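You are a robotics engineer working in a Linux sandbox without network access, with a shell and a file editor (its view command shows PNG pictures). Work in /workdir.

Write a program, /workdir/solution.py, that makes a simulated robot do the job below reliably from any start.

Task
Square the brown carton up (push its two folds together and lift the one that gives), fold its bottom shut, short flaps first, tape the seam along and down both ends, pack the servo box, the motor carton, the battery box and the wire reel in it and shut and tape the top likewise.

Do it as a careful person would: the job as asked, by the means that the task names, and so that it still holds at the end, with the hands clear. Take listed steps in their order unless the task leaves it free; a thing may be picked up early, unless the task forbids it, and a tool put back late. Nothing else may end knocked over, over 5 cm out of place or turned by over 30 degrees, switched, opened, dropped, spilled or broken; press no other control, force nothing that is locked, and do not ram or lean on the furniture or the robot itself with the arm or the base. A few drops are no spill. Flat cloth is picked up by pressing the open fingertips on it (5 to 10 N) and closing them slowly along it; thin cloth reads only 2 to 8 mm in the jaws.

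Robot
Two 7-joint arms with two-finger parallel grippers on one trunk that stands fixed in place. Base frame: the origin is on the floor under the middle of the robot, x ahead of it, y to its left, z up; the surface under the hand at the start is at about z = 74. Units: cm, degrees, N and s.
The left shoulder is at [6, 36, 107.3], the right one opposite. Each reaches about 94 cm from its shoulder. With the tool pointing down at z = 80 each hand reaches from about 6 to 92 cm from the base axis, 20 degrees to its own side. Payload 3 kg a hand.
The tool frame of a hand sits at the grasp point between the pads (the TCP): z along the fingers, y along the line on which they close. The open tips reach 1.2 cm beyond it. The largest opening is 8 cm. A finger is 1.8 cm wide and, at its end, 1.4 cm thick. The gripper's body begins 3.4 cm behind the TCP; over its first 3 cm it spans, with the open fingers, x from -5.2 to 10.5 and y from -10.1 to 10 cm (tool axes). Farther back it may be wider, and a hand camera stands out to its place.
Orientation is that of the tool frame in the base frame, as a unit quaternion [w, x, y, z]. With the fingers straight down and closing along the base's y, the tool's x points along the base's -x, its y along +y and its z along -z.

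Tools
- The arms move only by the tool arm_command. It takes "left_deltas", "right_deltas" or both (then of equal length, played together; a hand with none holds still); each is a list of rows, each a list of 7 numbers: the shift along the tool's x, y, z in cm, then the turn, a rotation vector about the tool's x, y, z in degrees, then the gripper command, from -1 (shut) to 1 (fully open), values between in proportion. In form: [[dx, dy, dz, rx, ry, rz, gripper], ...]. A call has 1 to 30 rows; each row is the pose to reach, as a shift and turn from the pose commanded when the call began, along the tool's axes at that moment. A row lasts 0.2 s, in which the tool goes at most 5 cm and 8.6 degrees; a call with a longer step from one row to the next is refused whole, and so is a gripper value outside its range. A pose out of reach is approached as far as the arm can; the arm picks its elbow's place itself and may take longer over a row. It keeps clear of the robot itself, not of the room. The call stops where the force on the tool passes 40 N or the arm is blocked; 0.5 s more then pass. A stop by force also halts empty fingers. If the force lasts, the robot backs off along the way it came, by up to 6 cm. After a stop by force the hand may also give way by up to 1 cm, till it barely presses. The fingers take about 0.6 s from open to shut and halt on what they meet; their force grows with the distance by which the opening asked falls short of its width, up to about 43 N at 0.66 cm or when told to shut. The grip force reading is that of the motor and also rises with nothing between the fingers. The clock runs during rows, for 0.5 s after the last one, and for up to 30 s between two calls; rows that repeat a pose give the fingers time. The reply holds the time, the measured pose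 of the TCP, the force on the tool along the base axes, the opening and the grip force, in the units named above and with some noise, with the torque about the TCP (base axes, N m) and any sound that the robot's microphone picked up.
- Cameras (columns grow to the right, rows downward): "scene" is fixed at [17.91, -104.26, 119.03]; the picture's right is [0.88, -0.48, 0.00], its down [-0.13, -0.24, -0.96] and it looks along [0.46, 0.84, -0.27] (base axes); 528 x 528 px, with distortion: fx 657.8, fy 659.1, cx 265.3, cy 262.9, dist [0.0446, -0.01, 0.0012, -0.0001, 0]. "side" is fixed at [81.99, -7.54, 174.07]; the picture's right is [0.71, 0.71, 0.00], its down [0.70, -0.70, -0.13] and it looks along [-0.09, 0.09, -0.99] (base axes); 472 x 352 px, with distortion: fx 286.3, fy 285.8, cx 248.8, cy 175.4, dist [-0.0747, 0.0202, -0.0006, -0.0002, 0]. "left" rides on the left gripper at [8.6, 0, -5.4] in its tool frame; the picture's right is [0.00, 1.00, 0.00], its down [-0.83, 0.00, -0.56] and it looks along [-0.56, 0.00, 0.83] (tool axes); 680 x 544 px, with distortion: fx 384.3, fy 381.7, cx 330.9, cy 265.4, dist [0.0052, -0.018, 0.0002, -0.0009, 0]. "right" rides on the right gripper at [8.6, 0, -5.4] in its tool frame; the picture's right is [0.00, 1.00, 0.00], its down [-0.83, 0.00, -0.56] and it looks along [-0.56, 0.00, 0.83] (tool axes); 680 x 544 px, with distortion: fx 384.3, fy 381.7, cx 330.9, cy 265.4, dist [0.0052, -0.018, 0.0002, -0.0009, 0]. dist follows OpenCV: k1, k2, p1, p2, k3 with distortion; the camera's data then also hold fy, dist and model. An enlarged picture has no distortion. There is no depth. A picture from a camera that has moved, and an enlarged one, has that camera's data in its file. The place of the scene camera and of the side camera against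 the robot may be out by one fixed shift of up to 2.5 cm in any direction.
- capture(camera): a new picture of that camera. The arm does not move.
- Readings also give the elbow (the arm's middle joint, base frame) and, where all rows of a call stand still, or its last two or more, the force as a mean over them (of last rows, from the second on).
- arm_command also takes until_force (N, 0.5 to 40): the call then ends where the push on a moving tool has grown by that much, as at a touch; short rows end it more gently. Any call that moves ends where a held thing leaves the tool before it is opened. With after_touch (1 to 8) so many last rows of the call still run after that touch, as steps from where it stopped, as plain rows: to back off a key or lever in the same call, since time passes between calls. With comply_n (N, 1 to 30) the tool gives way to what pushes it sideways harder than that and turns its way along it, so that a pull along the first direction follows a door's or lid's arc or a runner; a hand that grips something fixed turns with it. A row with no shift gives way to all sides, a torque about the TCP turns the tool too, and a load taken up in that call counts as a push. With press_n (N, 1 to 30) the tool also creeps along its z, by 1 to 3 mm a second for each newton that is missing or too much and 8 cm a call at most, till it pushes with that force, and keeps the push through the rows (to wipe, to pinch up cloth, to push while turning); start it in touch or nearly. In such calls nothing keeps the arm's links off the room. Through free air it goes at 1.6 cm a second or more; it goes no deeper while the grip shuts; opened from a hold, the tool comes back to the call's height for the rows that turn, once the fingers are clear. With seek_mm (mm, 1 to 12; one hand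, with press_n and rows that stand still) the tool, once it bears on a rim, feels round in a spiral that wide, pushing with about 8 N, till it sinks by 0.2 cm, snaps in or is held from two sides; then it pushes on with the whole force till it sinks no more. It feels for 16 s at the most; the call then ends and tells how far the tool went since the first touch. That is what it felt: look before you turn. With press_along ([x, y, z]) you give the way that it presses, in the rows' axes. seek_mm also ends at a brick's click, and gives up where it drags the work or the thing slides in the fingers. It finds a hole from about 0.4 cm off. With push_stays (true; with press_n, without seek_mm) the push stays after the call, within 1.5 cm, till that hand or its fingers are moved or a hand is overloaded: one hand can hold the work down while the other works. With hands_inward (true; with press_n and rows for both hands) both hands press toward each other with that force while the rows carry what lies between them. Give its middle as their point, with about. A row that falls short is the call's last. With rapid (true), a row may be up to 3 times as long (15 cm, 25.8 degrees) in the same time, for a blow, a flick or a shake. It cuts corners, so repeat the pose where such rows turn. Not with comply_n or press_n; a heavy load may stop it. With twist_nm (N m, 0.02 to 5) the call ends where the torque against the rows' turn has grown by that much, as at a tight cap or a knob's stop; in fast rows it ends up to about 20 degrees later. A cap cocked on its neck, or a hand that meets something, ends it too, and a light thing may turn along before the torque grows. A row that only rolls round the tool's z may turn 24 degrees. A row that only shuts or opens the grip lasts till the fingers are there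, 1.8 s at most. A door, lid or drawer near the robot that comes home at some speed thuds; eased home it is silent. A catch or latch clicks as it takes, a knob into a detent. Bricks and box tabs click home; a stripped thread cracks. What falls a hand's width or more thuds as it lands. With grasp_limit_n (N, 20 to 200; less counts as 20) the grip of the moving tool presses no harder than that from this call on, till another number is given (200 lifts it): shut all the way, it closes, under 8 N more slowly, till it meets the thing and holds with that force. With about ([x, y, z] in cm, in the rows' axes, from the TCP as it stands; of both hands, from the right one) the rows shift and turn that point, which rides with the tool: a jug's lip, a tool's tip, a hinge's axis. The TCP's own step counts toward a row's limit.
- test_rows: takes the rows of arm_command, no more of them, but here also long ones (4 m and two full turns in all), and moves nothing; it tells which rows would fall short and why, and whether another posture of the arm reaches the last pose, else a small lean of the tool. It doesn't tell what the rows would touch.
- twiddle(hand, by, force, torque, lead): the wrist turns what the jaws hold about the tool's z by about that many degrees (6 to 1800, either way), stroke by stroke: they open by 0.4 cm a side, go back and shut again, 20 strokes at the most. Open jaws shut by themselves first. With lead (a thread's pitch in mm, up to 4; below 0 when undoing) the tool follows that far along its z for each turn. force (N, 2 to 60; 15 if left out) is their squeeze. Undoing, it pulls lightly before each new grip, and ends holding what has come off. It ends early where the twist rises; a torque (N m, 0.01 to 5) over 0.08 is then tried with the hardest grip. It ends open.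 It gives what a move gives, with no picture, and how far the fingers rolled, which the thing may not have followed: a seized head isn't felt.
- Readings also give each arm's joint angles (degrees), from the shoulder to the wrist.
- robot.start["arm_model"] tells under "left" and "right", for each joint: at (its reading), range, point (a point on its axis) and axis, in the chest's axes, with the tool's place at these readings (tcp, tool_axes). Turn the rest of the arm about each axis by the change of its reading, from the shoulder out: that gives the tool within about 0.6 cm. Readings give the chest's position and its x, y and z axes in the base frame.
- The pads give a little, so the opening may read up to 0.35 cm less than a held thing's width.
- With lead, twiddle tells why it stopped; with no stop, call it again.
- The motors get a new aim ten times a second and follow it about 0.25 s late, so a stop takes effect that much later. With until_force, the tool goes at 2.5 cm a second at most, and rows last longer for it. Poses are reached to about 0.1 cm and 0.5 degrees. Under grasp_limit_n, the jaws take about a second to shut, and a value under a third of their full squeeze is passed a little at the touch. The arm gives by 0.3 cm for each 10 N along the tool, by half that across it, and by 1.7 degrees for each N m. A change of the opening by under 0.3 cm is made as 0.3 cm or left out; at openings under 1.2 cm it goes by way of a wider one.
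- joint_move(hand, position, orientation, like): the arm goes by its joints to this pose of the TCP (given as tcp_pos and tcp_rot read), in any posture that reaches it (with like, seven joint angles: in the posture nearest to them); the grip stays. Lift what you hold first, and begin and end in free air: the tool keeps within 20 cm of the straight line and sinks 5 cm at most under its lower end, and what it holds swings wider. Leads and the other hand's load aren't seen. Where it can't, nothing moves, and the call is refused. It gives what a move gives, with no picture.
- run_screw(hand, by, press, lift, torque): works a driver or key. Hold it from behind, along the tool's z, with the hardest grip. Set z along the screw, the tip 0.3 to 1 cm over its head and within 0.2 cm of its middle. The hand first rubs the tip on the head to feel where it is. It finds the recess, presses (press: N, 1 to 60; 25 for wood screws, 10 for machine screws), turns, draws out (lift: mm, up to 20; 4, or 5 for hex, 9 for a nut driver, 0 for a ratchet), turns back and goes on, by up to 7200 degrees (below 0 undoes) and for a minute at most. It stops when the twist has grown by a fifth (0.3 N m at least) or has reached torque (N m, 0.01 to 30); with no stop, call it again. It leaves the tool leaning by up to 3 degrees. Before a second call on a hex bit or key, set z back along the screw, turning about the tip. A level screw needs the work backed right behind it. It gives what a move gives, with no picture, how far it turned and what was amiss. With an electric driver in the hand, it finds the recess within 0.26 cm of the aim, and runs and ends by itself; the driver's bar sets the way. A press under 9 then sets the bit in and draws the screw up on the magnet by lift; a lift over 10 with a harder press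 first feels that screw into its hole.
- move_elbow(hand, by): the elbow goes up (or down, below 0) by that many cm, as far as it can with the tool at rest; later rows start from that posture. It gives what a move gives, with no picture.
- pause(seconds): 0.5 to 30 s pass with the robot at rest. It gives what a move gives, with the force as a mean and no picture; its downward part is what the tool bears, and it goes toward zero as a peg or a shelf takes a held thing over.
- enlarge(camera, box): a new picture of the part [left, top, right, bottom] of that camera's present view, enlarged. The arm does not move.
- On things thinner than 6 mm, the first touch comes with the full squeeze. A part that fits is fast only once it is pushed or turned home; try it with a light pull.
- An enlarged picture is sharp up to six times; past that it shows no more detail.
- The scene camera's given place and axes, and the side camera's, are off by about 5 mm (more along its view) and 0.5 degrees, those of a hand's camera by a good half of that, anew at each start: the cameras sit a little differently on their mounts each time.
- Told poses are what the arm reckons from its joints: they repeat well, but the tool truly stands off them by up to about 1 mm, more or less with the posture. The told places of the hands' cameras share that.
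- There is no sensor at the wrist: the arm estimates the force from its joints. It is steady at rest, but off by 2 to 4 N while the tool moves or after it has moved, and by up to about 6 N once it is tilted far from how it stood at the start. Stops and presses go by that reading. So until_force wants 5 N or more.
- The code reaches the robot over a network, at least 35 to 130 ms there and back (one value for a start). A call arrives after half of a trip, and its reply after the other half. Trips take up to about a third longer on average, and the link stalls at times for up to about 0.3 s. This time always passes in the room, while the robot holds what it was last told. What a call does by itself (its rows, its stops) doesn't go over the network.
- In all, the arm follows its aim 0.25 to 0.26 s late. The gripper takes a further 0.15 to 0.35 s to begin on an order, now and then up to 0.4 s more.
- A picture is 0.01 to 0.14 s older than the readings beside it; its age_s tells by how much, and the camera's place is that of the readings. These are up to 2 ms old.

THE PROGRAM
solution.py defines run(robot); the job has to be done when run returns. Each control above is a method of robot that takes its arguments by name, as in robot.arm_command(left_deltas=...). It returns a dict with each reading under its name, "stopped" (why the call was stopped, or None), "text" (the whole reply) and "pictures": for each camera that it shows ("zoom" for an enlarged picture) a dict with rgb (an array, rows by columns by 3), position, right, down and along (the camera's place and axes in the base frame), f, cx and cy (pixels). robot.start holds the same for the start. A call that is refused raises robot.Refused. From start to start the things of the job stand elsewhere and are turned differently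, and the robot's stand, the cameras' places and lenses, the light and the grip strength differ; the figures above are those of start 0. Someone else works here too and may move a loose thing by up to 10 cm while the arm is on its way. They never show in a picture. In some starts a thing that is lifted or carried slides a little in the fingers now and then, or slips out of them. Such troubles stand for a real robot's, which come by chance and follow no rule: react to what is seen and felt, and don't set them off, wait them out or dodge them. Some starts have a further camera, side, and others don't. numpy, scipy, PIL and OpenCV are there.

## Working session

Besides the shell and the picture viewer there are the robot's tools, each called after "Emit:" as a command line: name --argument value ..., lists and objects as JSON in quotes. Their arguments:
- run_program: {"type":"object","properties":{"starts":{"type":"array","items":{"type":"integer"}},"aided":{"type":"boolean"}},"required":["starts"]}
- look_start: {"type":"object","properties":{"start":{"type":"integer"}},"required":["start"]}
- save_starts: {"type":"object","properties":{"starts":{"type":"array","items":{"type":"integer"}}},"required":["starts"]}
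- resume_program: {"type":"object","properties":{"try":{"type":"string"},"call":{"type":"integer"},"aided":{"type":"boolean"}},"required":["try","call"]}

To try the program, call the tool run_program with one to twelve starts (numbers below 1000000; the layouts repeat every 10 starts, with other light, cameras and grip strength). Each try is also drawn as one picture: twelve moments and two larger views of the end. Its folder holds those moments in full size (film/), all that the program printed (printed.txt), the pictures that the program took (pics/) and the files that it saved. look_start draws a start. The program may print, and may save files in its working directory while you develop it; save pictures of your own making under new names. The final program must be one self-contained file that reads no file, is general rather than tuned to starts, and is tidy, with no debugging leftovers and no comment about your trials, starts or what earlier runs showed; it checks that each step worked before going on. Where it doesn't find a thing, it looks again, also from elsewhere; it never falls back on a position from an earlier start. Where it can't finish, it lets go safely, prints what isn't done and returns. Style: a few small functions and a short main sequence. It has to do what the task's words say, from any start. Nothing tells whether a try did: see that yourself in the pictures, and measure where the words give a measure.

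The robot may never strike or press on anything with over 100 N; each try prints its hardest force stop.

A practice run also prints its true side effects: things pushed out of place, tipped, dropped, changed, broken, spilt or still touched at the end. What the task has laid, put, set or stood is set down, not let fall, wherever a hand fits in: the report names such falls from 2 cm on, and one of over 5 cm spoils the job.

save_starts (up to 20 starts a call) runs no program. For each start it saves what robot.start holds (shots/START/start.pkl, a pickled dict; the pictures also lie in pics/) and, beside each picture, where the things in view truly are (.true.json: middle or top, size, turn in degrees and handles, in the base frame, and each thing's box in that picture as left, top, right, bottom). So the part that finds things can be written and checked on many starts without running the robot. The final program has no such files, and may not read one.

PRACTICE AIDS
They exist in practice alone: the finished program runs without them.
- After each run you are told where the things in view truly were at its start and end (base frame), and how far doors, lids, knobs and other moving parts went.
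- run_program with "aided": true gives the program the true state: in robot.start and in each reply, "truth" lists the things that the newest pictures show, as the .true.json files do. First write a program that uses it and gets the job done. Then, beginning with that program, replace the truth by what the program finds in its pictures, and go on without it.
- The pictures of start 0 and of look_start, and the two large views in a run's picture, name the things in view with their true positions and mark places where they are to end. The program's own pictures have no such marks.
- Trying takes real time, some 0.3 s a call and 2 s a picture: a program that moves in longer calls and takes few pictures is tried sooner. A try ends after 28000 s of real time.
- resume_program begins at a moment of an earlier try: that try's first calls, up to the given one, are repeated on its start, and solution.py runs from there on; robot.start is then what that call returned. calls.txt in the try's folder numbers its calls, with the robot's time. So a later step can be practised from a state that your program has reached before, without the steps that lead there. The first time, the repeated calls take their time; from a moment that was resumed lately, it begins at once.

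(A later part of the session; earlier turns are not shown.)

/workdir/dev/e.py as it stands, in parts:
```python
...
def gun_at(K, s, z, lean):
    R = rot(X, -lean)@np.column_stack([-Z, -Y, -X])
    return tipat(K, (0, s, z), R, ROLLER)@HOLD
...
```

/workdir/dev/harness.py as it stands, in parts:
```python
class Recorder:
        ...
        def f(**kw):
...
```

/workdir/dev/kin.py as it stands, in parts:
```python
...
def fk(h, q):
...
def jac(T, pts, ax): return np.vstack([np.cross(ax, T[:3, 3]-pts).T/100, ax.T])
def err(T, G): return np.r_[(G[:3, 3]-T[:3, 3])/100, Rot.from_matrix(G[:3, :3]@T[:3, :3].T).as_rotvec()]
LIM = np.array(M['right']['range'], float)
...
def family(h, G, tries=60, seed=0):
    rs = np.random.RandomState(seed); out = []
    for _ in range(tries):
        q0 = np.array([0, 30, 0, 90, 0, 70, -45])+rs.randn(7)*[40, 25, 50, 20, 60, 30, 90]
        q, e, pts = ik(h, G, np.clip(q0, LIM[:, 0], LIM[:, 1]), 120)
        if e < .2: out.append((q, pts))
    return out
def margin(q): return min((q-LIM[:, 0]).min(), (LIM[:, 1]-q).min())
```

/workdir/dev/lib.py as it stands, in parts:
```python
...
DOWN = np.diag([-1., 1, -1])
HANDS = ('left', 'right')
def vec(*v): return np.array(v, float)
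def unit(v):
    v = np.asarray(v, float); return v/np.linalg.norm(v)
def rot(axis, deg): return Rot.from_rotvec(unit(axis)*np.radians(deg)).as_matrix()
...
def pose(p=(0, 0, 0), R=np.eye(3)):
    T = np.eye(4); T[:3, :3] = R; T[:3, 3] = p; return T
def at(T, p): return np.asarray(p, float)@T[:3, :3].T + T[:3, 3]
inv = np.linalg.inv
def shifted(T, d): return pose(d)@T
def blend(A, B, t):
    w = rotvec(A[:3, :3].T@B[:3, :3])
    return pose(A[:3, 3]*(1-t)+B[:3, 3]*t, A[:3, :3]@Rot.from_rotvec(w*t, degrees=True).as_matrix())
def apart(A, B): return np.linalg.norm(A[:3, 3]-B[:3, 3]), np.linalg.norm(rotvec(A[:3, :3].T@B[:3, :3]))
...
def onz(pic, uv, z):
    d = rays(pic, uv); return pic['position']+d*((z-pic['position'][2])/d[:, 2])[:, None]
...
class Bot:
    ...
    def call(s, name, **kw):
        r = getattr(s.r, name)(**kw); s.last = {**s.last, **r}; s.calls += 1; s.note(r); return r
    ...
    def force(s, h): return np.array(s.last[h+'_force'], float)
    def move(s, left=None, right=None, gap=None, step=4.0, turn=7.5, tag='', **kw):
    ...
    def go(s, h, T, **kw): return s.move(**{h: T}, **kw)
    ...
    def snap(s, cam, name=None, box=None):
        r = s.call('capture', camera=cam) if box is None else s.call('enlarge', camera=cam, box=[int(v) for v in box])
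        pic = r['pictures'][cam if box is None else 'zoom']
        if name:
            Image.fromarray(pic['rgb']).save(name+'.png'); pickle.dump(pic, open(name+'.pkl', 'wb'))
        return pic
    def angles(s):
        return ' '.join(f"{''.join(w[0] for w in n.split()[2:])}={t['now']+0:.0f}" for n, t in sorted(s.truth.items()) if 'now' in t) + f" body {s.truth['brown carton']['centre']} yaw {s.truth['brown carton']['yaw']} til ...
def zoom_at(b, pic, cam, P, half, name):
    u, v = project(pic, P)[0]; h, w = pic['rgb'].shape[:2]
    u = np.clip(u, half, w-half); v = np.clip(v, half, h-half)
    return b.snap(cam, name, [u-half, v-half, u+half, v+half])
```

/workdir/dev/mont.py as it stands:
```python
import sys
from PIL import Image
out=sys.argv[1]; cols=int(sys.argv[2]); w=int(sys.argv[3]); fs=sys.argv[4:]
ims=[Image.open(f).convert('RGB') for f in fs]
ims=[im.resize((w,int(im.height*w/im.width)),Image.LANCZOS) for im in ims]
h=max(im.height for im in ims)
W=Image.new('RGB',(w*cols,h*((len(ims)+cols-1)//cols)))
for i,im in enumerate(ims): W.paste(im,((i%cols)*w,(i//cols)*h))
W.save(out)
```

```bash
cd /workdir && head -22 runs/019_start7/printed.txt | cut -c1-330; cd runs/019_start7 && python3 ../../dev/mont.py ../../tmp/m.png 4 480 t1.png t2.png t3.png t4.png t1L.png t2L.png t3L.png t4L.png gun1.png gun2.png film/11*.png
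```

```text
#80  R[62.1 -36 118] F[0 0 0] g6.0
[[1 -0.01 0 71.75]
 [0.01 1 0 -38.97]
 [0 0 1 76.9]
 [0 0 0 1]]
#82  R[68.2 -40.8 82.9] F[-1 0 0] g6.0
#83  R[68.2 -40.8 76.9] F[1 -1 0] g6.0
#84  R[68.2 -40.8 77] F[2 -1 0] g2.2
#86  R[66.2 -40.8 90.9] F[1 0 -6] g2.2
[-0.12, 0.33, 0.0] 43.3
#88  R[87.7 -27.7 103.4] F[4 1 0] g2.2 off 1.7,10 right hand out of reach, approached as far as the arm can: row 23 (row 23: joint 6 at its end (1 is at the shoulder); short by 0.4 cm and 2.0 degrees)
    bbf=90 btf=1 bw=91 fbf=90 ftf=1 lbf=90 ltf=0 lw=89 rbf=90 rtf=0 rw=89 body [58.5, -7.2, 86.6] yaw -45.0 tilt 90 [26.9, 34.31, 132.29] [-10.7, 28.0, 42.6, 118.1, -30.7, 23.8, 6.6] [-27.3, 90.2, 75.4, 34.6, -155.3, -32.5, -53.1]
      M [-0.46, 0.22, 0.42] F [3.54 -1.7 0.4]
       {'name': 'red tape gun', 'centre': [86.5, -26.1, 99.7], 'size': [30.7, 12.5, 5.8], 'yaw': 128.0, 'tilt': 90, 'foot_top_z': [85.3, 114.0], 'handles': [[90.4, -31.1, 106.8]]}
#93  R[85.2 -24 98.4] F[2 0 0] g2.2 off 1.8,2 right hand out of reach, approached as far as the arm can: row 5 (row 5: joint 2, 5, 6 at its end (1 is at the shoulder); short by 1.7 cm and 2.0 degrees)
#94  R[83.2 -21.3 97.2] F[8 -3 0] g2.2 off 0.4,1 heard: rip
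    bbf=90 btf=1 bw=91 fbf=90 ftf=1 lbf=90 ltf=0 lw=89 rbf=90 rtf=0 rw=89 body [58.5, -7.2, 86.6] yaw -45.0 tilt 90 [26.9, 34.31, 132.29] [-10.7, 28.0, 42.6, 118.1, -30.7, 23.9, 6.6] [-35.5, 96.2, 76.3, 57.5, -146.1, -26.4, -80.8]
      M [-0.87, -0.41, 0.44] F [3.54 -7.92 -0.5]
       {'name': 'red tape gun', 'centre': [82.3, -20.3, 93.2], 'size': [30.7, 12.5, 5.8], 'yaw': 135.0, 'tilt': 90, 'foot_top_z': [77.8, 108.6], 'handles': [[86.0, -24.0, 101.2]]}
#99  R[83.2 -21.3 99.6] F[8 -4 -2] g2.2 off 0.3,1 heard: rip
    bbf=90 btf=1 bw=91 fbf=90 ftf=1 lbf=90 ltf=0 lw=89 rbf=90 rtf=0 rw=89 body [58.5, -7.2, 86.6] yaw -45.0 tilt 90 [26.9, 34.31, 132.42] [-10.7, 28.0, 42.6, 118.1, -30.6, 23.9, 6.6] [-36.5, 91.0, 71.1, 62.0, -133.8, -26.0, -87.2]
      M [-0.89, -0.38, 0.45] F [2.76 -8.41 -2.2]
```

View /workdir/tmp/m.png

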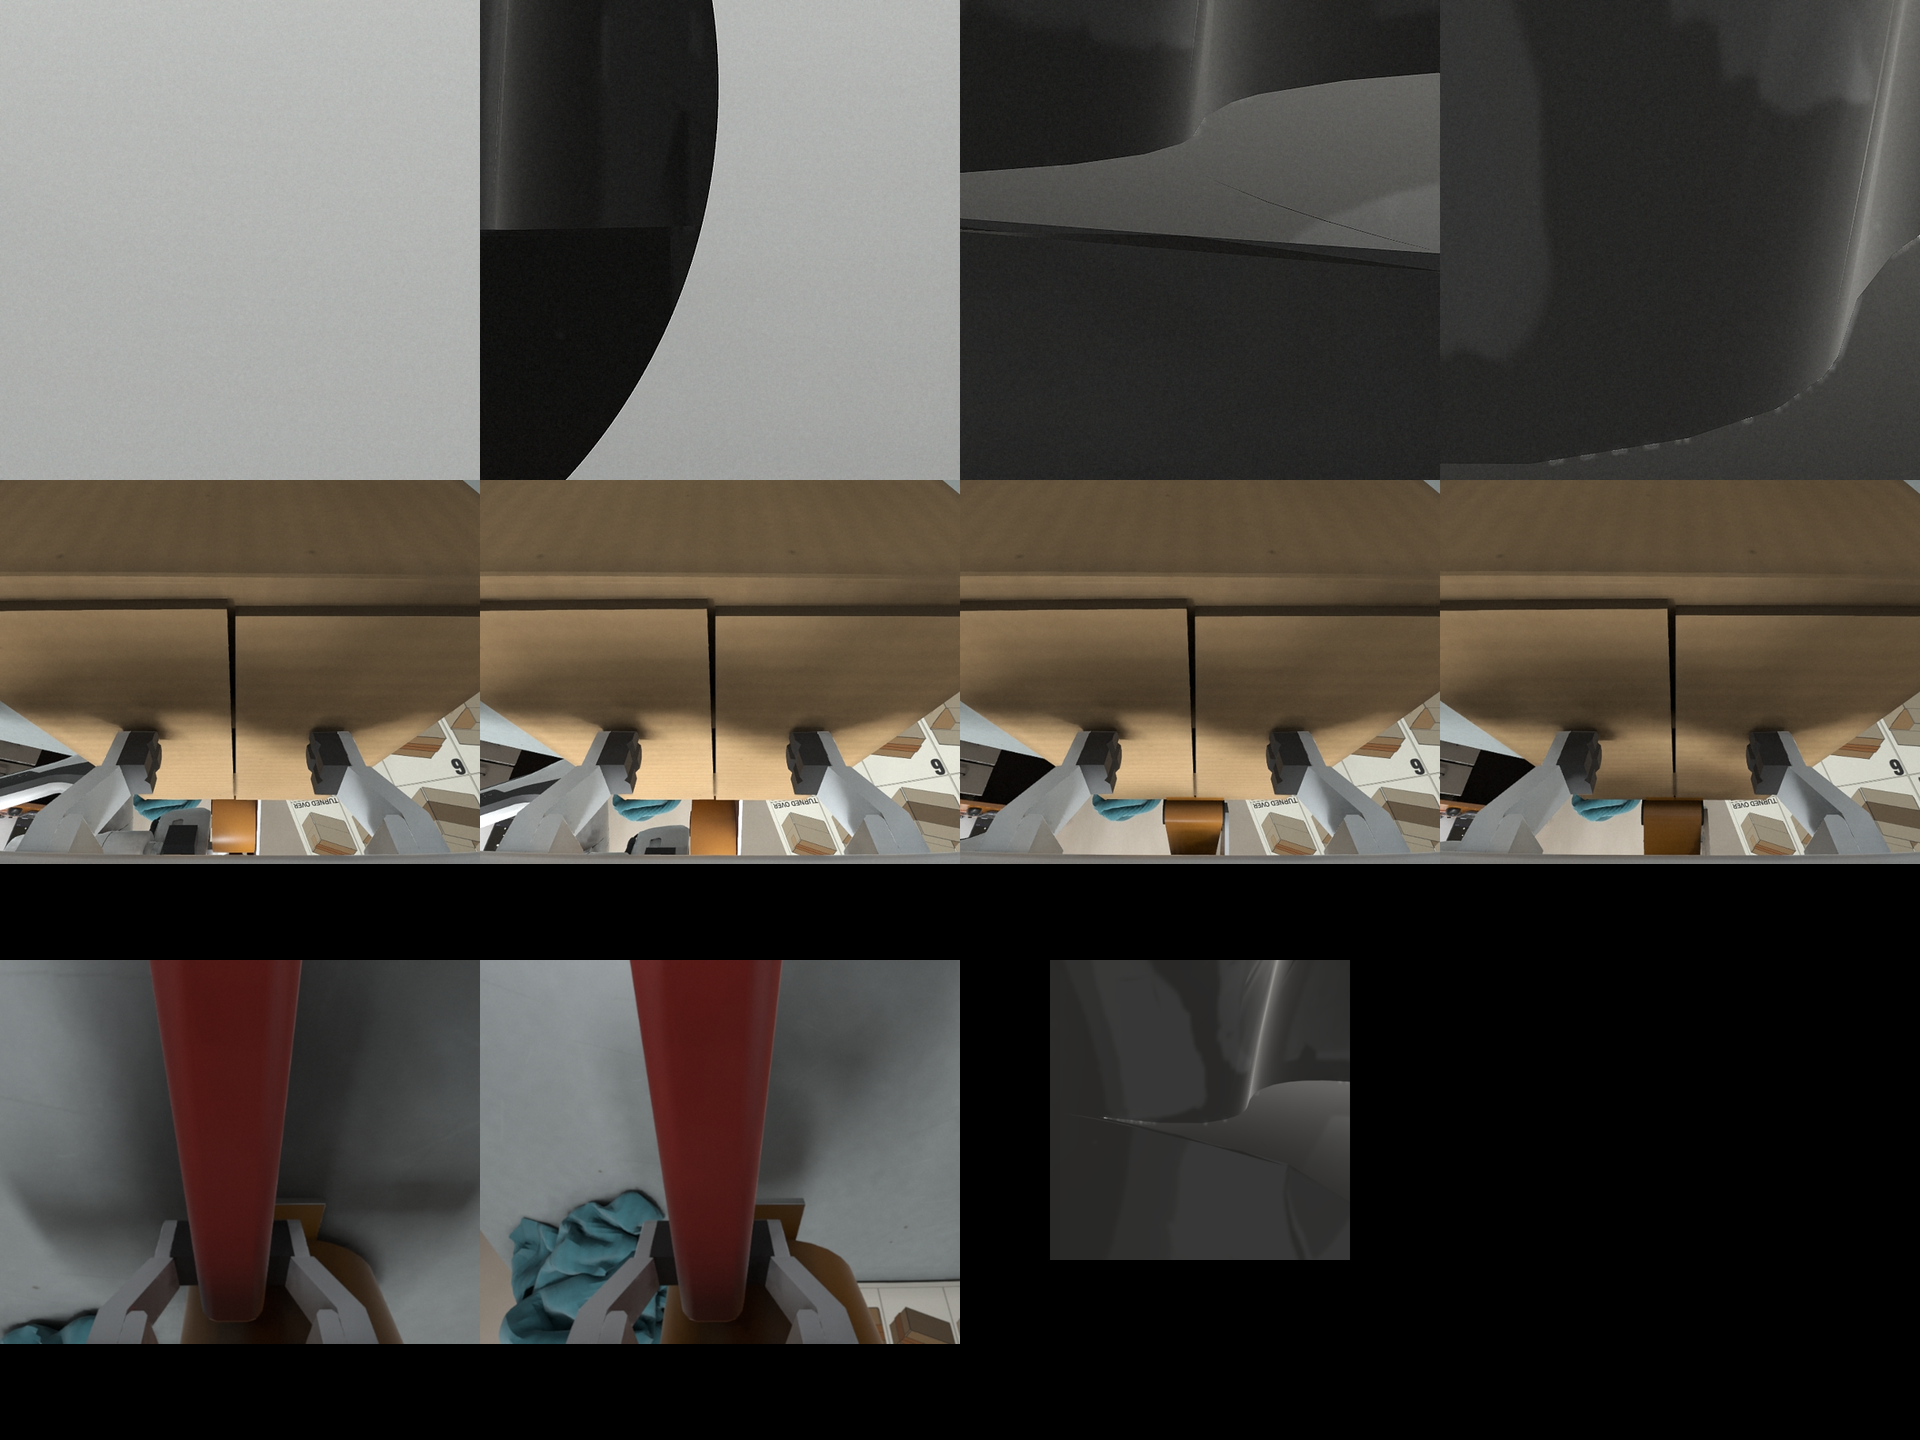

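```bash
cd /workdir && cat > dev/emu.py <<'E'
import sys; sys.path.insert(0,'/workdir/dev')
from lib import *
import kin
from kin import fk, jac, err, LIM
def follow(h, q, G, W=None, gain=0., q0=None):
    q = np.array(q, float)
    for i in range(30):
        T, pts, ax = fk(h, q); J = jac(T, pts, ax); e = err(T, G)
        if np.abs(e).max() < 2e-4 and i: break
        e = e*min(1, .05/max(np.abs(e).max(), 1e-9))
        Wi = np.eye(7) if W is None else np.diag(W)
        dq = Wi@J.T@np.linalg.solve(J@Wi@J.T+1e-4*np.eye(6), e)
        if i == 0 and gain:
            N = np.linalg.svd(J)[2][-1]; dq += N*(N@np.radians(q0-q))*gain
        q = np.clip(q+np.degrees(dq), LIM[:, 0], LIM[:, 1])
    return q
def segments(log):
    last = log[0][2]
    for i, (n, k, r) in enumerate(log[1:], 1):
        if isinstance(r, dict) and 'left_tcp_pos' in r:
            if n == 'arm_command':
                for h in HANDS:
                    if h+'_deltas' in k: yield i, h, last[h+'_joint angles'], k[h+'_deltas'], r[h+'_joint angles']
            last = r
if __name__ == '__main__':
    log = pickle.load(open(sys.argv[1], 'rb'))
    for i, h, q, rows, q1 in segments(log):
        if np.abs(np.array(q)-q1).max() < 15: continue
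        T0 = fk(h, q)[0]; p = np.array(q, float)
        for r in rows: p = follow(h, p, T0@pose(r[:3], Rot.from_rotvec(r[3:6], degrees=True).as_matrix()))
        print(i, h[0], len(rows), np.round(q), np.round(q1), 'pred err', np.round(p-q1))
E
python3 dev/emu.py runs/019_start7/log.pkl
```

```text
1 l 13 [0 -16 4 138 1 59 3] [22 46 4 83 -4 52 118] pred err [0 0 0 0 -1 0 0]
1 r 13 [30 0 5 133 0 47 34] [23 37 -11 99 9 45 98] pred err [0 0 0 0 0 0 0]
4 l 10 [31 56 -6 80 8 45 112] [35 45 -10 102 13 34 108] pred err [-3 0 3 0 -4 0 3]
7 l 3 [36 41 -10 104 12 37 109] [18 37 0 113 25 28 86] pred err [0 0 0 0 0 0 0]
7 r 3 [28 36 -10 113 11 32 100] [1 37 8 116 32 29 68] pred err [0 0 0 0 0 0 1]
12 l 20 [9 38 9 113 34 28 76] [-17 37 31 112 69 52 43] pred err [1 0 -1 0 1 0 -1]
21 l 8 [-17 48 24 108 63 48 37] [14 13 1 112 0 55 106] pred err [0 0 1 0 0 1 0]
21 r 8 [1 24 17 115 44 40 72] [-2 -8 9 131 2 57 51] pred err [0 0 0 0 0 0 0]
23 l 30 [14 13 1 112 0 55 106] [6 -2 29 142 -90 23 28] pred err [0 0 0 0 1 0 -1]
24 l 6 [6 -2 29 142 -90 23 28] [19 28 36 144 -131 94 70] pred err [4 0 -4 -1 1 -1 1]
29 l 14 [17 31 31 137 -137 89 68] [4 20 40 109 -70 56 16] pred err [-1 0 1 0 0 0 0]
31 l 13 [4 20 40 109 -70 56 16] [-6 42 47 81 -32 70 -1] pred err [1 0 -1 0 1 0 0]
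38 l 6 [-7 41 49 77 -30 75 -2] [-37 24 69 103 -24 70 -51] pred err [0 0 0 0 0 0 0]
38 r 6 [-2 -8 9 131 2 57 51] [3 13 13 101 -3 67 17] pred err [0 0 0 0 0 0 0]
39 l 8 [-37 24 69 103 -24 70 -51] [-47 25 80 127 -31 53 -83] pred err [0 -1 0 0 1 0 -1]
39 r 8 [3 13 13 101 -3 67 17] [4 40 20 78 -14 64 -20] pred err [1 0 -2 0 1 0 -1]
58 l 11 [-31 33 60 127 -46 36 -74] [-53 24 88 124 -29 51 -85] pred err [1 -1 -1 0 1 0 0]
58 r 11 [3 45 21 81 -9 59 -22] [3 36 23 74 -6 75 -21] pred err [0 0 1 0 0 0 0]
60 l 9 [-53 24 88 124 -29 51 -85] [-14 54 58 75 -36 75 -93] pred err [0 0 -1 0 0 0 0]
60 r 9 [3 36 23 74 -6 75 -21] [0 9 28 126 -2 39 -16] pred err [-1 0 1 0 0 0 0]
75 r 12 [2 22 27 125 -3 10 -17] [-1 0 28 126 5 44 -21] pred err [-1 0 1 -1 0 1 0]
77 l 15 [-12 52 59 66 -32 84 -96] [-15 24 48 118 -26 28 4] pred err [1 0 -1 0 1 0 0]
80 r 10 [-1 0 28 126 5 45 -21] [-14 0 14 103 0 78 0] pred err [-2 0 2 0 0 0 0]
82 r 9 [-14 0 14 103 0 78 0] [-16 33 12 110 -11 37 2] pred err [2 0 -2 0 2 0 -1]
86 r 8 [-14 40 10 109 -13 32 3] [-17 22 13 115 -8 44 0] pred err [-1 0 1 0 0 -1 0]
88 r 24 [-17 22 13 115 -8 44 0] [-27 90 75 35 -155 -32 -53] pred err [12 -14 -57 3 65 0 -21]
94 r 8 [-29 96 79 42 -156 -33 -66] [-36 96 76 58 -146 -26 -81] pred err [0 3 6 -1 -12 1 9]
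104 r 27 [-36 91 71 62 -134 -26 -87] [-47 90 87 87 -150 -6 -106] pred err [0 0 0 0 -2 0 1]
109 r 15 [-47 90 87 87 -150 -6 -106] [-51 94 92 104 -162 10 -114] pred err [0 0 0 0 0 0 3]
```

```bash
cd /workdir && cat > dev/k1.py <<'E'
exec(open('dev/emu.py').read().split("if __name__")[0])
exec(open('dev/e.py').read())
def path(h, q, way, step=3, turn=6):
    out=[]; T=fk(h,q)[0]
    for G in way:
        k=int(max(1,np.ceil(np.max(np.divide(apart(T,G),(step,turn))))))
        for j in range(k): q=follow(h,q,blend(T,G,(j+1)/k))
        T=G; F,pts,_=fk(h,q); out.append((q,pts[3],apart(F,G)[0]))
    return out
if __name__=='__main__':
  for psi in (0,20,45):
    K=pose((64,-2,74),rot(Z,psi)); top=17.9
    for name,G in [('start',gun_at(K,-12.5,top-5,-45)),('mid',gun_at(K,0,top+1,0)),('end',gun_at(K,12.5,top-5,60))]:
        fam=kin.family('right',G,40)
        fam.sort(key=lambda f:-kin.margin(f[0]))
        print(psi,name,G[:3,3])
        seen=[]
        for q,pts in fam:
            if q[1]>-20 and all(np.abs(q-s).max()>35 for s in seen) and len(seen)<4: seen.append(q); print('    ',q.round(),pts[3].round(), round(kin.margin(q)))
E
python3 dev/k1.py
```

```text
0 start [64 -29.31 97.19]
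     [85 36 -71 142 -162 57 70] [16 -16 131] 2
0 mid [64 -5.2 110.65]
     [110 43 -86 120 -129 24 -3] [6 -12 130] 35
     [-78 -18 109 124 -130 41 -22] [11 -22 136] 34
     [65 7 -31 126 -133 50 -30] [14 -28 138] 31
     [18 6 17 126 -134 54 -33] [16 -30 138] 30
0 end [64 24.27 98.55]
     [55 51 0 76 -113 63 -108] [23 -12 121] 48
     [78 57 -37 75 -89 46 -105] [17 -7 119] 42
     [27 60 43 79 -140 80 -118] [31 -17 118] 24
     [99 95 -87 81 -9 18 -136] [9 -4 104] 4
20 start [73.34 -27.67 97.19]
     [-31 27 34 124 157 54 44] [26 -42 132] 7
20 mid [65.09 -5.01 110.65]
20 end [55.01 22.69 98.55]
     [95 46 -46 99 -121 38 -75] [10 -9 125] 43
     [63 35 -7 102 -132 55 -87] [18 -14 129] 32
     [30 38 31 105 -143 66 -99] [26 -20 128] 21
     [100 79 -55 88 76 -33 119] [7 -3 109] 0
45 start [83.31 -21.31 97.19]
     [-29 49 41 93 113 41 67] [33 -45 123] 50
     [39 50 -44 99 147 74 93] [31 -23 123] 17
     [-34 94 71 57 -136 -28 -85] [36 -47 102] 5
45 mid [66.26 -4.26 110.65]
     [-28 15 55 120 149 39 12] [20 -36 137] 15
     [58 10 -35 122 150 47 27] [16 -28 137] 14
     [-50 99 94 113 -164 19 -114] [32 -55 103] 0
     [103 58 -88 127 164 66 68] [8 -8 124] 0
45 end [45.42 16.58 98.55]
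     [102 25 -47 129 -164 53 -51] [8 -16 133] 0
```

```bash
cd /workdir && cat > dev/k2.py <<'E'
exec(open('dev/k1.py').read().split("if __name__")[0])
def show(h,q,way):
    for (q,e,d),G in zip(path(h,q,way),way): print('   ',G[:3,3].round(),q.round(),'elbow',e.round(),'MISS %.1f'%d if d>.3 else '')
    return q
if __name__=='__main__':
  for psi,cx,cy,top,g0 in ((0,62,-4,17.9,-20),(0,62,-4,10.6,-20),(-10,62,-4,10.6,-30),(0,65,0,10.6,-30)):
    K=pose((cx,cy,74),rot(Z,psi))
    q=[-17,22,13,115,-8,44,0]
    print(psi,cx,cy,top)
    S=gun_at(K,-16,top+3,g0)
    via=pose((62,-32,105),rot(Z,-40)@rot(Y,-45)@DOWN)
    via2=pose((62,-30,110),rot(Z,-35)@S[:3,:3])
    show('right',q,[via,via2,S,gun_at(K,-12.5,top-5,g0),gun_at(K,-12.5,top+1,0),gun_at(K,0,top+1,0),gun_at(K,12.5,top+1,30),gun_at(K,12.5,top-5,60)])
E
python3 dev/k2.py
```

```text
Traceback (most recent call last):
  File "/workdir/dev/k2.py", line 1, in <module>
    exec(open('dev/k1.py').read().split("if __name__")[0])
    ~~~~^^^^^^^^^^^^^^^^^^^^^^^^^^^^^^^^^^^^^^^^^^^^^^^^^^
  File "<string>", line 1
    exec(open('dev/emu.py').read().split("
                                         ^
SyntaxError: unterminated string literal (detected at line 1)
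```

```bash
cd /workdir && python3 - <<'E'
s=open('dev/emu.py').read().split("if __name__")[0]
s+='''
def path(h, q, way, step=3, turn=6):
    out=[]; T=fk(h,q)[0]
    for G in way:
        k=int(max(1,np.ceil(np.max(np.divide(apart(T,G),(step,turn))))))
        for j in range(k): q=follow(h,q,blend(T,G,(j+1)/k))
        T=G; F,pts,_=fk(h,q); out.append((q,pts[3],apart(F,G)[0]+apart(F,G)[1]/5))
    return out
def show(h,q,way):
    for (q,e,d),G in zip(path(h,q,way),way): print('   ',G[:3,3].round(),q.round(),'elbow',e.round(),'MISS %.1f'%d if d>.3 else '')
    return q
def fam(h,G,n=40):
    f=kin.family(h,G,n); f.sort(key=lambda f:-kin.margin(f[0])); seen=[]
    for q,pts in f:
        if q[1]>-20 and all(np.abs(q-s).max()>35 for s in seen) and len(seen)<4: seen.append(q); print('    ',q.round(),pts[3].round(), round(kin.margin(q)))
'''
open('dev/emu.py','w').write(s)
s=open('dev/k2.py').read()
s="exec(open('dev/emu.py').read()); exec(open('dev/e.py').read())\n"+s[s.index("if __name__=="):]
open('dev/k2.py','w').write(s)
E
rm dev/k1.py; python3 dev/k2.py
```

```text
0 62 -4 17.9
    [62 -32 105] [0 -4 9 135 -66 35 100] elbow [12 -35 139] 
    [62 -30 110] [6 -4 14 141 -116 66 -17] elbow [12 -33 139] 
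    [62 -29 110] [3 -11 6 144 -164 44 12] elbow [8 -35 140] MISS 1.1
    [62 -26 102] [5 1 9 146 -163 58 11] elbow [14 -34 139] 
    [62 -20 111] [8 -7 13 141 -152 47 -19] elbow [10 -34 140] 
    [62 -7 111] [15 2 20 132 -135 54 -31] elbow [14 -31 139] 
    [62 15 110] [29 27 26 103 -122 68 -80] elbow [23 -23 132] 
    [62 22 99] [40 48 22 86 -125 74 -108] elbow [26 -15 123] 
0 62 -4 10.6
    [62 -32 105] [0 -4 9 135 -66 35 100] elbow [12 -35 139] 
    [62 -30 110] [6 -4 14 141 -116 66 -17] elbow [12 -33 139] 
    [62 -29 103] [1 -1 9 147 -164 56 14] elbow [13 -35 139] MISS 1.9
    [62 -26 95] [6 12 9 146 -164 69 12] elbow [20 -33 136] 
    [62 -20 103] [10 2 12 143 -154 58 -15] elbow [15 -33 139] 
    [62 -7 103] [17 10 19 133 -139 62 -26] elbow [18 -30 137] 
    [62 15 103] [33 34 23 103 -126 71 -74] elbow [24 -20 129] 
    [62 22 91] [43 55 19 82 -127 75 -104] elbow [27 -13 119] 
-10 62 -4 10.6
    [62 -32 105] [0 -4 9 135 -66 35 100] elbow [12 -35 139] 
    [62 -30 110] [8 0 16 136 -106 76 -11] elbow [14 -33 139] 
    [57 -31 101] [3 -5 10 156 -155 63 19] elbow [11 -34 140] 
    [58 -28 93] [6 12 12 153 -151 77 20] elbow [20 -33 137] 
    [59 -19 103] [11 0 16 146 -137 64 -22] elbow [13 -32 139] 
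    [61 -7 103] [18 13 22 131 -126 70 -32] elbow [19 -29 136] 
    [65 14 103] [33 41 24 93 -120 78 -80] elbow [26 -19 126] 
    [67 22 91] [43 65 20 65 -122 79 -112] elbow [28 -12 114] 
0 65 0 10.6
    [62 -32 105] [0 -4 9 135 -66 35 100] elbow [12 -35 139] 
    [62 -30 110] [6 -4 15 141 -116 66 -7] elbow [12 -33 139] 
    [65 -28 101] [2 6 9 142 -164 58 22] elbow [17 -34 138] MISS 1.4
    [65 -24 93] [7 19 8 140 -164 70 22] elbow [24 -33 135] 
    [65 -16 103] [14 8 11 135 -150 58 -19] elbow [18 -31 137] 
    [65 -3 103] [21 17 16 124 -137 62 -30] elbow [21 -28 135] 
    [65 19 103] [37 41 20 90 -125 68 -78] elbow [26 -18 126] 
    [65 26 91] [46 65 16 64 -124 70 -110] elbow [27 -11 113] 
```

```bash
cd /workdir && cat > dev/k2.py <<'E'
exec(open('dev/emu.py').read()); exec(open('dev/e.py').read())
def null_to(h,q,j,val):
    q=np.array(q,float); G=fk(h,q)[0]
    for _ in range(200):
        T,pts,ax=fk(h,q); N=np.linalg.svd(jac(T,pts,ax))[2][-1]
        d=val-(pts[3][1] if j=='y' else q[j])
        if abs(d)<.5: break
        g=(fk(h,q+N*.1)[1][3][1]-pts[3][1]) if j=='y' else N[j]
        q=follow(h,q+N*np.sign(d*g)*1.5,G)
    return q
if __name__=='__main__':
  for psi,cx,cy,top,g0 in ((0,65,-8,10.6,-20),(0,61,-8,17.9,-20),(-10,65,-8,10.6,-30)):
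    K=pose((cx,cy,74),rot(Z,psi))
    q=[-17,22,13,115,-8,44,0]
    print(psi,cx,cy,top)
    S=gun_at(K,-14,top+3,0)
    via=pose((62,-32,105),rot(Z,-40)@rot(Y,-45)@DOWN)
    via2=pose((62,-26,110),rot(Z,-35)@S[:3,:3])
    q=show('right',q,[via,via2,S])
    q=null_to('right',q,'y',-50)
    show('right',q,[S,gun_at(K,-14,top-5,g0),gun_at(K,-12.5,top+1,0),gun_at(K,0,top+1,0),gun_at(K,12.5,top+1,30),gun_at(K,12.5,top-5,60)])
E
python3 dev/k2.py
```

```text
0 65 -8 10.6
    [62 -32 105] [0 -4 9 135 -66 35 100] elbow [12 -35 139] 
    [62 -26 110] [50 -99 -123 162 -164 54 119] elbow [-8 -64 98] MISS 61.0
    [65 -25 105] [-11 -99 -164 174 -154 70 119] elbow [-24 -32 95] MISS 66.4
    [65 -25 105] [-12 -99 -164 174 -154 70 119] elbow [-24 -32 95] MISS 66.2
    [65 -31 95] [-19 -99 -164 173 -142 69 119] elbow [-23 -28 95] MISS 58.6
    [65 -24 103] [-9 -99 -164 174 -157 69 119] elbow [-24 -33 95] MISS 65.6
    [65 -11 103] [2 -99 -164 174 -164 71 119] elbow [-24 -40 95] MISS 72.2
    [65 11 103] [42 -99 -164 174 -164 80 119] elbow [-15 -58 95] MISS 81.7
    [65 18 91] [65 -99 -158 169 -164 88 119] elbow [-4 -65 95] MISS 86.0
0 61 -8 17.9
    [62 -32 105] [0 -4 9 135 -66 35 100] elbow [12 -35 139] 
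    [62 -26 110] [50 -99 -123 162 -164 54 119] elbow [-8 -64 98] MISS 61.0
    [61 -25 113] [-18 -99 -164 174 -153 68 119] elbow [-23 -29 95] MISS 68.7
    [61 -25 113] [-19 -99 -164 174 -154 67 119] elbow [-23 -28 95] MISS 68.8
    [61 -31 102] [-26 -99 -164 174 -142 68 119] elbow [-22 -25 95] MISS 59.4
    [61 -24 111] [-17 -99 -164 174 -157 66 119] elbow [-23 -29 95] MISS 68.2
    [61 -11 111] [-4 -99 -164 174 -164 67 119] elbow [-24 -36 95] MISS 74.4
    [61 11 110] [39 -99 -164 174 -164 80 119] elbow [-16 -57 95] MISS 83.5
    [61 18 99] [69 -99 -152 174 -164 101 119] elbow [-1 -65 95] MISS 87.2
-10 65 -8 10.6
    [62 -32 105] [0 -4 9 135 -66 35 100] elbow [12 -35 139] 
    [62 -26 110] [12 3 17 133 -102 80 -43] elbow [15 -32 138] 
    [62 -25 105] [7 -2 12 145 -146 58 -20] elbow [13 -34 139] 
    [62 -25 105] [104 -32 -86 148 -155 73 -43] elbow [18 -50 134] 
    [61 -33 93] [134 -21 -129 151 -164 78 11] elbow [22 -43 135] MISS 1.5
    [62 -23 103] [141 -3 -121 144 -145 62 -21] elbow [15 -34 139] 
    [64 -11 103] [155 -23 -119 132 -138 76 -38] elbow [23 -36 135] 
    [68 10 103] [164 -76 -103 102 -164 100 -105] elbow [38 -37 113] MISS 12.4
    [70 18 91] [164 -85 -110 91 -164 103 -128] elbow [39 -37 107] MISS 33.6
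```

```bash
cd /workdir
cat > dev/fake.py <<'E'
exec(open('/workdir/dev/emu.py').read())
class Fake:
    class Refused(Exception): pass
    def __init__(s, start):
        s.start = pickle.load(open(f'/workdir/shots/{start}/start.pkl', 'rb'))
        s.q = {h: np.array(s.start[h+'_joint angles'], float) for h in HANDS}; s.gap = {h: 8. for h in HANDS}; s.t = 0
        s.cmd = {h: fk(h, s.q[h])[0] for h in HANDS}
    def read(s, text=''):
        r = dict(stopped=None, text=text, time_s=s.t, pictures={})
        for h in HANDS:
            T, pts, _ = fk(h, s.q[h]); q = Rot.from_matrix(T[:3, :3]).as_quat()
            r.update({h+'_tcp_pos': T[:3, 3], h+'_tcp_rot': q[[3, 0, 1, 2]], h+'_force': np.zeros(3), h+'_moment': np.zeros(3), h+'_finger_gap': s.gap[h], h+'_gripper_force': 0, h+'_elbow': pts[3].round(), h+'_joint angles': s.q[h].round()})
        return r
    def arm_command(s, **kw):
        text = ''
        for h in HANDS:
            if h+'_deltas' in kw:
                worst = (999, None); ey = 0; miss = 0; j6 = 99
                for r in kw[h+'_deltas']:
                    G = s.cmd[h]@pose(r[:3], Rot.from_rotvec(r[3:6], degrees=True).as_matrix())
                    s.q[h] = follow(h, s.q[h], G); s.gap[h] = (r[6]+1)*4
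                    T, pts, _ = fk(h, s.q[h]); m = kin.margin(s.q[h]); ey = max(ey, abs(pts[3][1])); miss = max(miss, apart(T, G)[0]+apart(T, G)[1]/5); j6 = min(j6, s.q[h][5])
                    if m < worst[0]: worst = (m, s.q[h].round())
                s.cmd[h] = G
                text += f"{h[0]}q{s.q[h].round()} e{pts[3].round()}"+(f' LIMIT{worst[1]}' if worst[0] < 6 else '')+(f' MISS{miss:.1f}' if miss > .3 else '')+(f' ELBOW{ey:.0f}' if ey > 46 else '')+(f' J6={j6:.0f}' if j6 < 8 else '')+(' STRAIGHT' if s.q[h][3] < 45 else '')+'\n'
                n = len(kw[h+'_deltas'])
        s.t += .2*n+.5
        return s.read(text)
    def joint_move(s, hand, position, orientation, like=None):
        G = pose(position, Rot.from_quat(np.array(orientation)[[1, 2, 3, 0]]).as_matrix())
        s.q[hand], e, _ = kin.ik(hand, G, s.q[hand] if like is None else like, 200); s.cmd[hand] = G; s.t += 3
        return s.read(f'{hand[0]}q{s.q[hand].round()} err {e:.1f}')
    def pause(s, seconds): s.t += seconds; return s.read()
    def capture(s, camera): return dict(pictures={camera: None})
    def enlarge(s, camera, box): return dict(pictures={'zoom': None})
E
cat > dev/e.py <<'E'
def down(yaw): return rot(Z, yaw)@DOWN
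RL, RR = down(90), down(-90)
E = (0.9, 0, 1.2)
def tipat(C, p, R, tip=(0, 0, 1.2)): return C@pose(vec(*p)-R@vec(*tip), R)
def state(b, n=None): b.snap('scene', n); print('   ', b.angles(), b.last['left_elbow'], b.last['right_elbow'])
def sweep(b, ps, **kw): return b.move([p[0] for p in ps], [p[1] for p in ps], **kw)
def find_flat(b):
    t = b.truth['brown carton']
    return pose([*t['centre'][:2], 74], rot(Z, t['yaw']+90))
def find_lying(b):
    t = b.truth['brown carton back wall']['centre']
    return pose(t, rot(Z, b.truth['brown carton']['yaw']+90)@rot(Y, -90))@pose((-7.67, 0, 0))
def find_standing(b):
    t = b.truth['brown carton inside']
    return pose([*t['top'][:2], 74], rot(Z, (t['yaw']+180) % 180-90))
def square(b, top=132):
    C = find_flat(b)
    Rl, Rr = rot(X, -12)@RL, rot(X, 20)@RR
    t = lambda p, R: tipat(C, p, R, E)
    b.move(t((0, 3, 10), RL), t((0, -20, 10), RR), gap=4)
    b.move(t((0, 3, 2), RL), t((0, -20, 2), RR), gap=4)
    b.move(t((0, 3, .6), RL), t((0, -20, .8), RR), step=.4)
    b.move(t((-7, 6, .6), RL), t((-7, -17, .8), RR), step=.8)
    b.move(t((-7, 6, 4), RL), t((-7, -17, 4), RR)); state(b); C = find_flat(b)
    b.move(t((0, 12, 3), Rl), t((0, -27, 2), Rr), gap=4)
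    b.move(t((0, 12, .45), Rl), t((0, -27, .8), Rr), step=2)
    def hands(th, d, rho=None, lift=None):
        rho = np.interp(th, [30, 90, 145], [0, 30, 42]) if rho is None else rho; al = th-rho
        H2 = vec(0, -11, .35+(np.interp(th, [8, 30], [.05, .8]) if lift is None else lift))
        H1 = H2+22*rot(X, rho)@Y; H3 = H2-15*rot(X, -al)@Y; dia = unit(H1-H3)
        return (t(H1-d*dia, rot(X, -max(np.interp(al, [10, 45, 60, 103], [12, 25, 38, 75]), 12))@RL),
                t(H3+d*dia, rot(X, np.interp(th, [10, 60], [20, 35]))@RR))
    sq = lambda a: np.interp(a, [10, 30, 90], [.9, .55, .35])
    sweep(b, [hands(2, .9)], step=.3)
    for a0, a1 in [(2, 40), (40, top)]:
        sweep(b, [hands(a, sq(a)) for a in np.linspace(a0, a1, 11)[1:]], step=1); state(b)
    b.call('pause', seconds=15)
    sweep(b, [hands(a, sq(a)) for a in np.linspace(top, 105, 6)[1:]]+[hands(105, .3, rho=r, lift=.2) for r in np.linspace(33, 15, 6)], step=1); state(b)
    sweep(b, [hands(a, .3, rho=r, lift=.2) for a, r in zip(np.linspace(105, 88, 6), np.linspace(15, 3, 6))], step=.6); state(b)
    b.move(shifted(b.aim['left'], (0, 2.5, 1)), shifted(b.aim['right'], (0, -2, 1.5)), step=.6); state(b)
    b.move(pose(b.aim['left'][:3, 3]*(1, 1, 0)+(0, 2, 100), RL), pose((55, -30, 105), down(-45)))
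    state(b)
def turn_up(b, K, zc):
    """lying tube -> standing at K"""
    B0 = find_lying(b)
    grip = pose((7.67, 0, 10.4), down(90))
    G0 = B0@grip
    b.move(left=pose((55, 25, 108), down(PSI)), right=[pose((55, -20, 105), down(45)), pose((48, -8, 100), rot(Y, -40)@down(90)), shifted(G0, (-6, 0, 0))], gap=4)
    b.go('right', G0, step=2); b.grip('right', 0); state(b)
    B1 = K@pose((0, 0, zc))
    way = [shifted(blend(B0, B1, u), (0, 0, 7*np.sin(np.pi*min(u*.85+.1, 1))))@grip for u in np.linspace(0, 1, 9)]
    b.move(right=[shifted(G0, (0, 0, 2))]+way+[shifted(B1@grip, (0, 0, 2))], step=2, turn=6)
    b.move(right=B1@grip, step=.5)
    b.grip('right', 4); b.move(right=shifted(b.aim['right'], (0, 0, 7))); state(b, 'stood')
PSI = -15
def flap_point(o, half, zh, a, r, off):
    a = np.radians(a)
    return o*(half-r*np.sin(a)+off*np.cos(a))+Z*(zh+r*np.cos(a)+off*np.sin(a))
def shorts(b, K, zc):
    def hands(a, r, g=8, up=0):
        out = []
        for sg, yaw in ((1, 0), (-1, 180)):
            R = rot(X, -sg*np.interp(a, [30, 70], [0, 8]))@down(yaw)
            ty = -sg*np.sign(R[1, 1])
            out.append(tipat(K, flap_point(sg*Y, 11.18, zc+4.65, a, r, .95)+up*Z, R, (0, ty*(g/2+.7), .5)))
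        return out
    sweep(b, [hands(-15, 5.5, up=7), hands(-15, 5.5)], gap=8)
    sweep(b, [hands(a, np.interp(a, [40, 110, 148], [5.5, 4.2, 3.6])) for a in np.linspace(-15, 148, 17)], step=1.2); state(b, 'short')
    b.call('pause', seconds=5)
    sweep(b, [hands(a, 3.6) for a in np.linspace(148, 70, 5)[1:]]+[hands(70, 3.6, up=11)], step=2); state(b)
def longs(b, K, zc):
    def hands(a, r, up=0, out=0):
        return [tipat(K, flap_point(sg*X, 7.67, zc+5.1, a, r, 1.2)+up*Z+out*sg*X, rot(Y, sg*np.interp(a, [0, 70], lean))@down(yaw), (0, 0, .3)) for sg, yaw, lean in ((-1, 0, (15, 38)), (1, 180, (3, 18)))]
    up = hands(-12, 6, up=5)
    sweep(b, [[shifted(up[0], K[:3, :3]@(0, 13, 0)), shifted(up[1], K[:3, :3]@(0, -13, 0))], up, hands(-12, 6)], gap=5)
    sweep(b, [hands(a, np.interp(a, [30, 80], [6, 4.6])) for a in np.linspace(-12, 93, 13)[1:]], step=1.2); state(b, 'long')
    b.call('pause', seconds=8)
    sweep(b, [hands(a, 4.6) for a in np.linspace(90, 30, 4)[1:]]+[hands(20, 4.6, up=8, out=3)], step=2); state(b)
    b.move(*[shifted(b.aim[h], K[:3, :3]@(0, sg*20, 2)) for h, sg in zip(HANDS, (1, -1))])
ROLLER = vec(14.15, -5.05, 0)
HOLD = pose((-3.6, -1.85, 0), DOWN)
def gun_at(K, s, z, lean):
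    R = rot(X, -lean)@np.column_stack([-Z, -Y, -X])
    return tipat(K, (0, s, z), R, ROLLER)@HOLD
def find_gun(b):
    pic = b.snap('right', 'gun')
    im = cv2.GaussianBlur(pic['rgb'], (0, 0), 1).astype(float)+5
    red = ((im[..., 0] > 2*im[..., 1]) & (im[..., 2] > .7*im[..., 1])).astype(np.uint8)
    n, lab, st, _ = cv2.connectedComponentsWithStats(cv2.morphologyEx(red, cv2.MORPH_CLOSE, np.ones((3, 3))))
    hub = handle = None
    for i in np.argsort(-st[1:, 4])[:2]+1:
        c = max(cv2.findContours((lab == i).astype(np.uint8), cv2.RETR_EXTERNAL, cv2.CHAIN_APPROX_NONE)[0], key=len)[:, 0]
        mid, size, _ = cv2.minAreaRect(onz(pic, c, 79.3)[:, :2].astype(np.float32))
        if max(size) < 1.5*min(size): hub = vec(*mid)
        else: handle = vec(*cv2.minAreaRect(onz(pic, c, 77.8)[:, :2].astype(np.float32))[0])
    d = hub-handle; R = rot(Z, np.degrees(np.arctan2(d[1], d[0])-np.arctan2(2.7, 12.5)))
    return pose(vec(*hub, 76.9)-R@(3.7, .85, 0), R)
def take_gun(b, K, top):
    b.move(right=[pose((62, -32, 112), down(80)), pose((62, -36, 118), down(0))], gap=6)
    G = find_gun(b); print(G)
    b.move(right=[shifted(G@HOLD, (0, 0, 6))]); b.move(right=G@HOLD, step=2); b.grip('right', 0)
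    b.move(right=shifted(G@HOLD, (-2, 0, 12)), step=2)
    S = gun_at(K, -16, top+3, 0)
    b.move(right=[pose((58, -36, 100), rot(Z, PSI)@rot((1, 0, -1), -a)@DOWN) for a in (0, 45)]+[pose((58, -33, 108), rot(Z, PSI)@rot((1, 0, -1), -110)@DOWN), S])
    return G
def look(b, K, s, z, name):
    state(b); print('      M', K[:3, :3].T@b.last['right_moment'], 'F', K[:3, :3].T@b.force('right'), b.last['right_joint angles'])
    p = b.snap('scene'); zoom_at(b, p, 'scene', at(K, (0, s, z)), 70, name)
    for n, t in b.truth.items():
        if 'tape' in n and 'handles' in t:
            c, h = at(inv(K), t['centre']), at(inv(K), t['handles'][0]); d = h-c
            g = np.degrees(np.arctan2(d[1], d[2]))-10.9
            print('      gun lean %.0f roller' % g, c+rot(X, -g)@(0, 5.05, -14.15))
        elif 'tape' in n: print(t)
def tape(b, K, zc):
    top = zc+5.28
    take_gun(b, K, top); look(b, K, -16, top+2, 't0')
    press = lambda s, dz, lean=20: tipat(K, (0, s, top+dz), rot(X, -lean)@down(-90), E)
    b.move(left=[press(5, 9), press(5, 4)], gap=6); b.move(left=press(5, -.5), step=1)
    e = 11.35+1.2
    b.move(right=[gun_at(K, -e-2, top-5, -20)], step=2)
    b.move(right=[gun_at(K, -e+.5, top-5, -20)], step=.5); look(b, K, -e, top-5, 't1')
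    b.move(right=[gun_at(K, -e+.5, top-1.5, -20)], step=.5); look(b, K, -e, top-3, 't2')
    b.move(right=[gun_at(K, -e+.4, top, -15), gun_at(K, -e+1, top+1.1, -10), gun_at(K, -e+2.5, top+1.2, -5)], step=.5); look(b, K, -e, top, 't3')
    b.move(right=gun_at(K, -6, top+.8, 0), step=.7); look(b, K, -8, top, 't4')
def run(robot):
    b = Bot(robot)
    square(b)
    K = pose((62, -6, 74), rot(Z, PSI))
    turn_up(b, K, 12.6)
    shorts(b, K, 12.6)
    longs(b, K, 12.6)
    tape(b, K, 12.6)
E
cat > dev/f1.py <<'E'
exec(open('dev/fake.py').read()); exec(open('dev/e.py').read())
def state(*a): pass
def look(*a): pass
flat=iter([pose((71,.5,74)),pose((64,3.4,74))])
find_flat=lambda b: next(flat)
find_lying=lambda b: pose((64,2.8,81.85),rot(Y,-90))
find_gun=lambda b: pose((71.8,-39,76.9))
run(Fake(7))
E
python3 dev/f1.py | sed 's/F\[0 0 0\] //g' | tail -32
```

```text
#15  L[64 20.1 99.9] g4.0 R[55 -29.9 105] g4.0 lq[-8 15 25 112 -7 55 110] e[22 35 136] ELBOW48 rq[-4 -8 11 131 2 57 51] e[10 -35 140] 
#16  L[55 25 107.9] g4.0 R[47.6 2.9 89.5] g4.0 lq[-15 -9 26 127 4 62 -6] e[9 33 140] rq[19 35 40 136 -131 97 64] e[26 -23 130] 
#17  R[53.6 2.9 89.5] g4.0 rq[17 37 36 130 -137 91 62] e[28 -24 129] 
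#18  R[53.6 2.9 89.5] g0.0 rq[17 37 36 130 -137 91 62] e[28 -24 129] 
#19  R[69.4 -7.9 99] g0.0 rq[-14 41 50 87 -33 68 -33] e[31 -36 128] 
#20  R[69.4 -7.9 97] g0.0 rq[-14 42 49 88 -34 66 -33] e[32 -36 127] 
#21  R[69.4 -7.9 97] g4.0 rq[-14 42 49 88 -34 66 -33] e[32 -36 127] 
#22  R[69.4 -7.9 104] g4.0 rq[-14 38 52 83 -31 73 -35] e[30 -36 129] 
#23  L[66.7 11.6 96.8] g8.0 R[57.3 -23.5 96.8] g8.0 lq[-4 27 29 101 -15 56 16] e[27 33 132] rq[-66 30 83 127 -37 55 -125] e[20 -48 134] ELBOW48 
#24  L[65.4 6.7 88.5] g8.0 R[58.6 -18.6 88.5] g8.0 lq[-2 36 30 102 -13 45 17] e[31 33 129] rq[-50 39 66 127 -46 41 -119] e[26 -48 130] ELBOW48 
#26  L[65.3 6.4 104.2] g8.0 R[58.7 -18.3 104.2] g8.0 lq[-5 24 35 95 -7 63 15] e[26 33 133] rq[-67 32 92 121 -31 58 -125] e[20 -48 134] ELBOW48 
#27  L[52.2 -3.4 97.6] g5.0 R[71.8 -8.5 97.6] g5.0 lq[3 15 39 122 -27 36 46] e[20 30 136] rq[-16 52 58 78 -41 76 -122] e[34 -37 123] ELBOW47 
#28  L[58.9 -5.2 92.8] g5.0 R[65 -6.7 92.9] g5.0 lq[19 25 17 115 -79 18 90] e[25 27 133] rq[-19 55 61 84 -33 79 -121] e[35 -38 122] 
#30  L[52 -3.3 104.7] g5.0 R[71.9 -8.5 104.7] g5.0 lq[3 5 39 124 -22 35 43] e[15 30 138] rq[-13 51 60 66 -37 88 -126] e[34 -35 124] 
#31  L[57.2 16 106.7] g5.0 R[66.8 -27.9 106.7] g5.0 lq[-5 -9 27 136 3 31 5] e[9 33 140] rq[-50 35 72 96 -29 80 -138] e[25 -47 132] ELBOW47 
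#32  R[62.1 -35.9 118] g6.0 rq[-71 -1 70 103 1 77 -1] e[14 -35 139] ELBOW46 
[[1 0 0 71.8]
 [0 1 0 -39]
 [0 0 1 76.9]
 [0 0 0 1]]
#33  R[68.3 -40.7 82.9] g6.0 rq[-45 44 43 108 -42 46 21] e[29 -50 126] ELBOW50 
#34  R[68.3 -40.7 76.9] g6.0 rq[-41 50 38 106 -46 41 24] e[31 -51 123] ELBOW51 
#35  R[68.3 -40.7 76.9] g0.0 rq[-41 50 38 106 -46 41 24] e[31 -51 123] ELBOW51 
#36  R[66.3 -40.7 88.9] g0.0 rq[-51 35 50 113 -36 48 19] e[25 -50 130] ELBOW51 
#37  R[57.1 -24.5 112.6] g0.0 rq[-39 -32 58 146 -130 35 -14] e[0 -22 136] ELBOW48 
#38  L[63.2 -1.6 97.3] g6.0 lq[2 31 31 98 5 50 -79] e[28 31 131] 
#39  L[63.2 -1.6 92.8] g6.0 lq[3 34 30 100 4 45 -79] e[29 30 129] 
#40  R[55.9 -28.7 102.5] g0.0 rq[-43 -15 63 155 -140 57 11] e[8 -28 139] 
#41  R[56.6 -26.3 102.5] g0.0 rq[-43 -11 66 153 -136 59 7] e[9 -28 139] 
#42  R[56.6 -26.3 106] g0.0 rq[-39 -20 61 152 -135 50 8] e[5 -26 138] 
#43  R[58.2 -20.2 110.5] g0.0 rq[-41 -24 66 144 -124 43 -16] e[3 -24 137] 
#44  R[59.6 -14.8 110.4] g0.0 rq[-47 -18 78 138 -117 49 -28] e[6 -25 138] 
```

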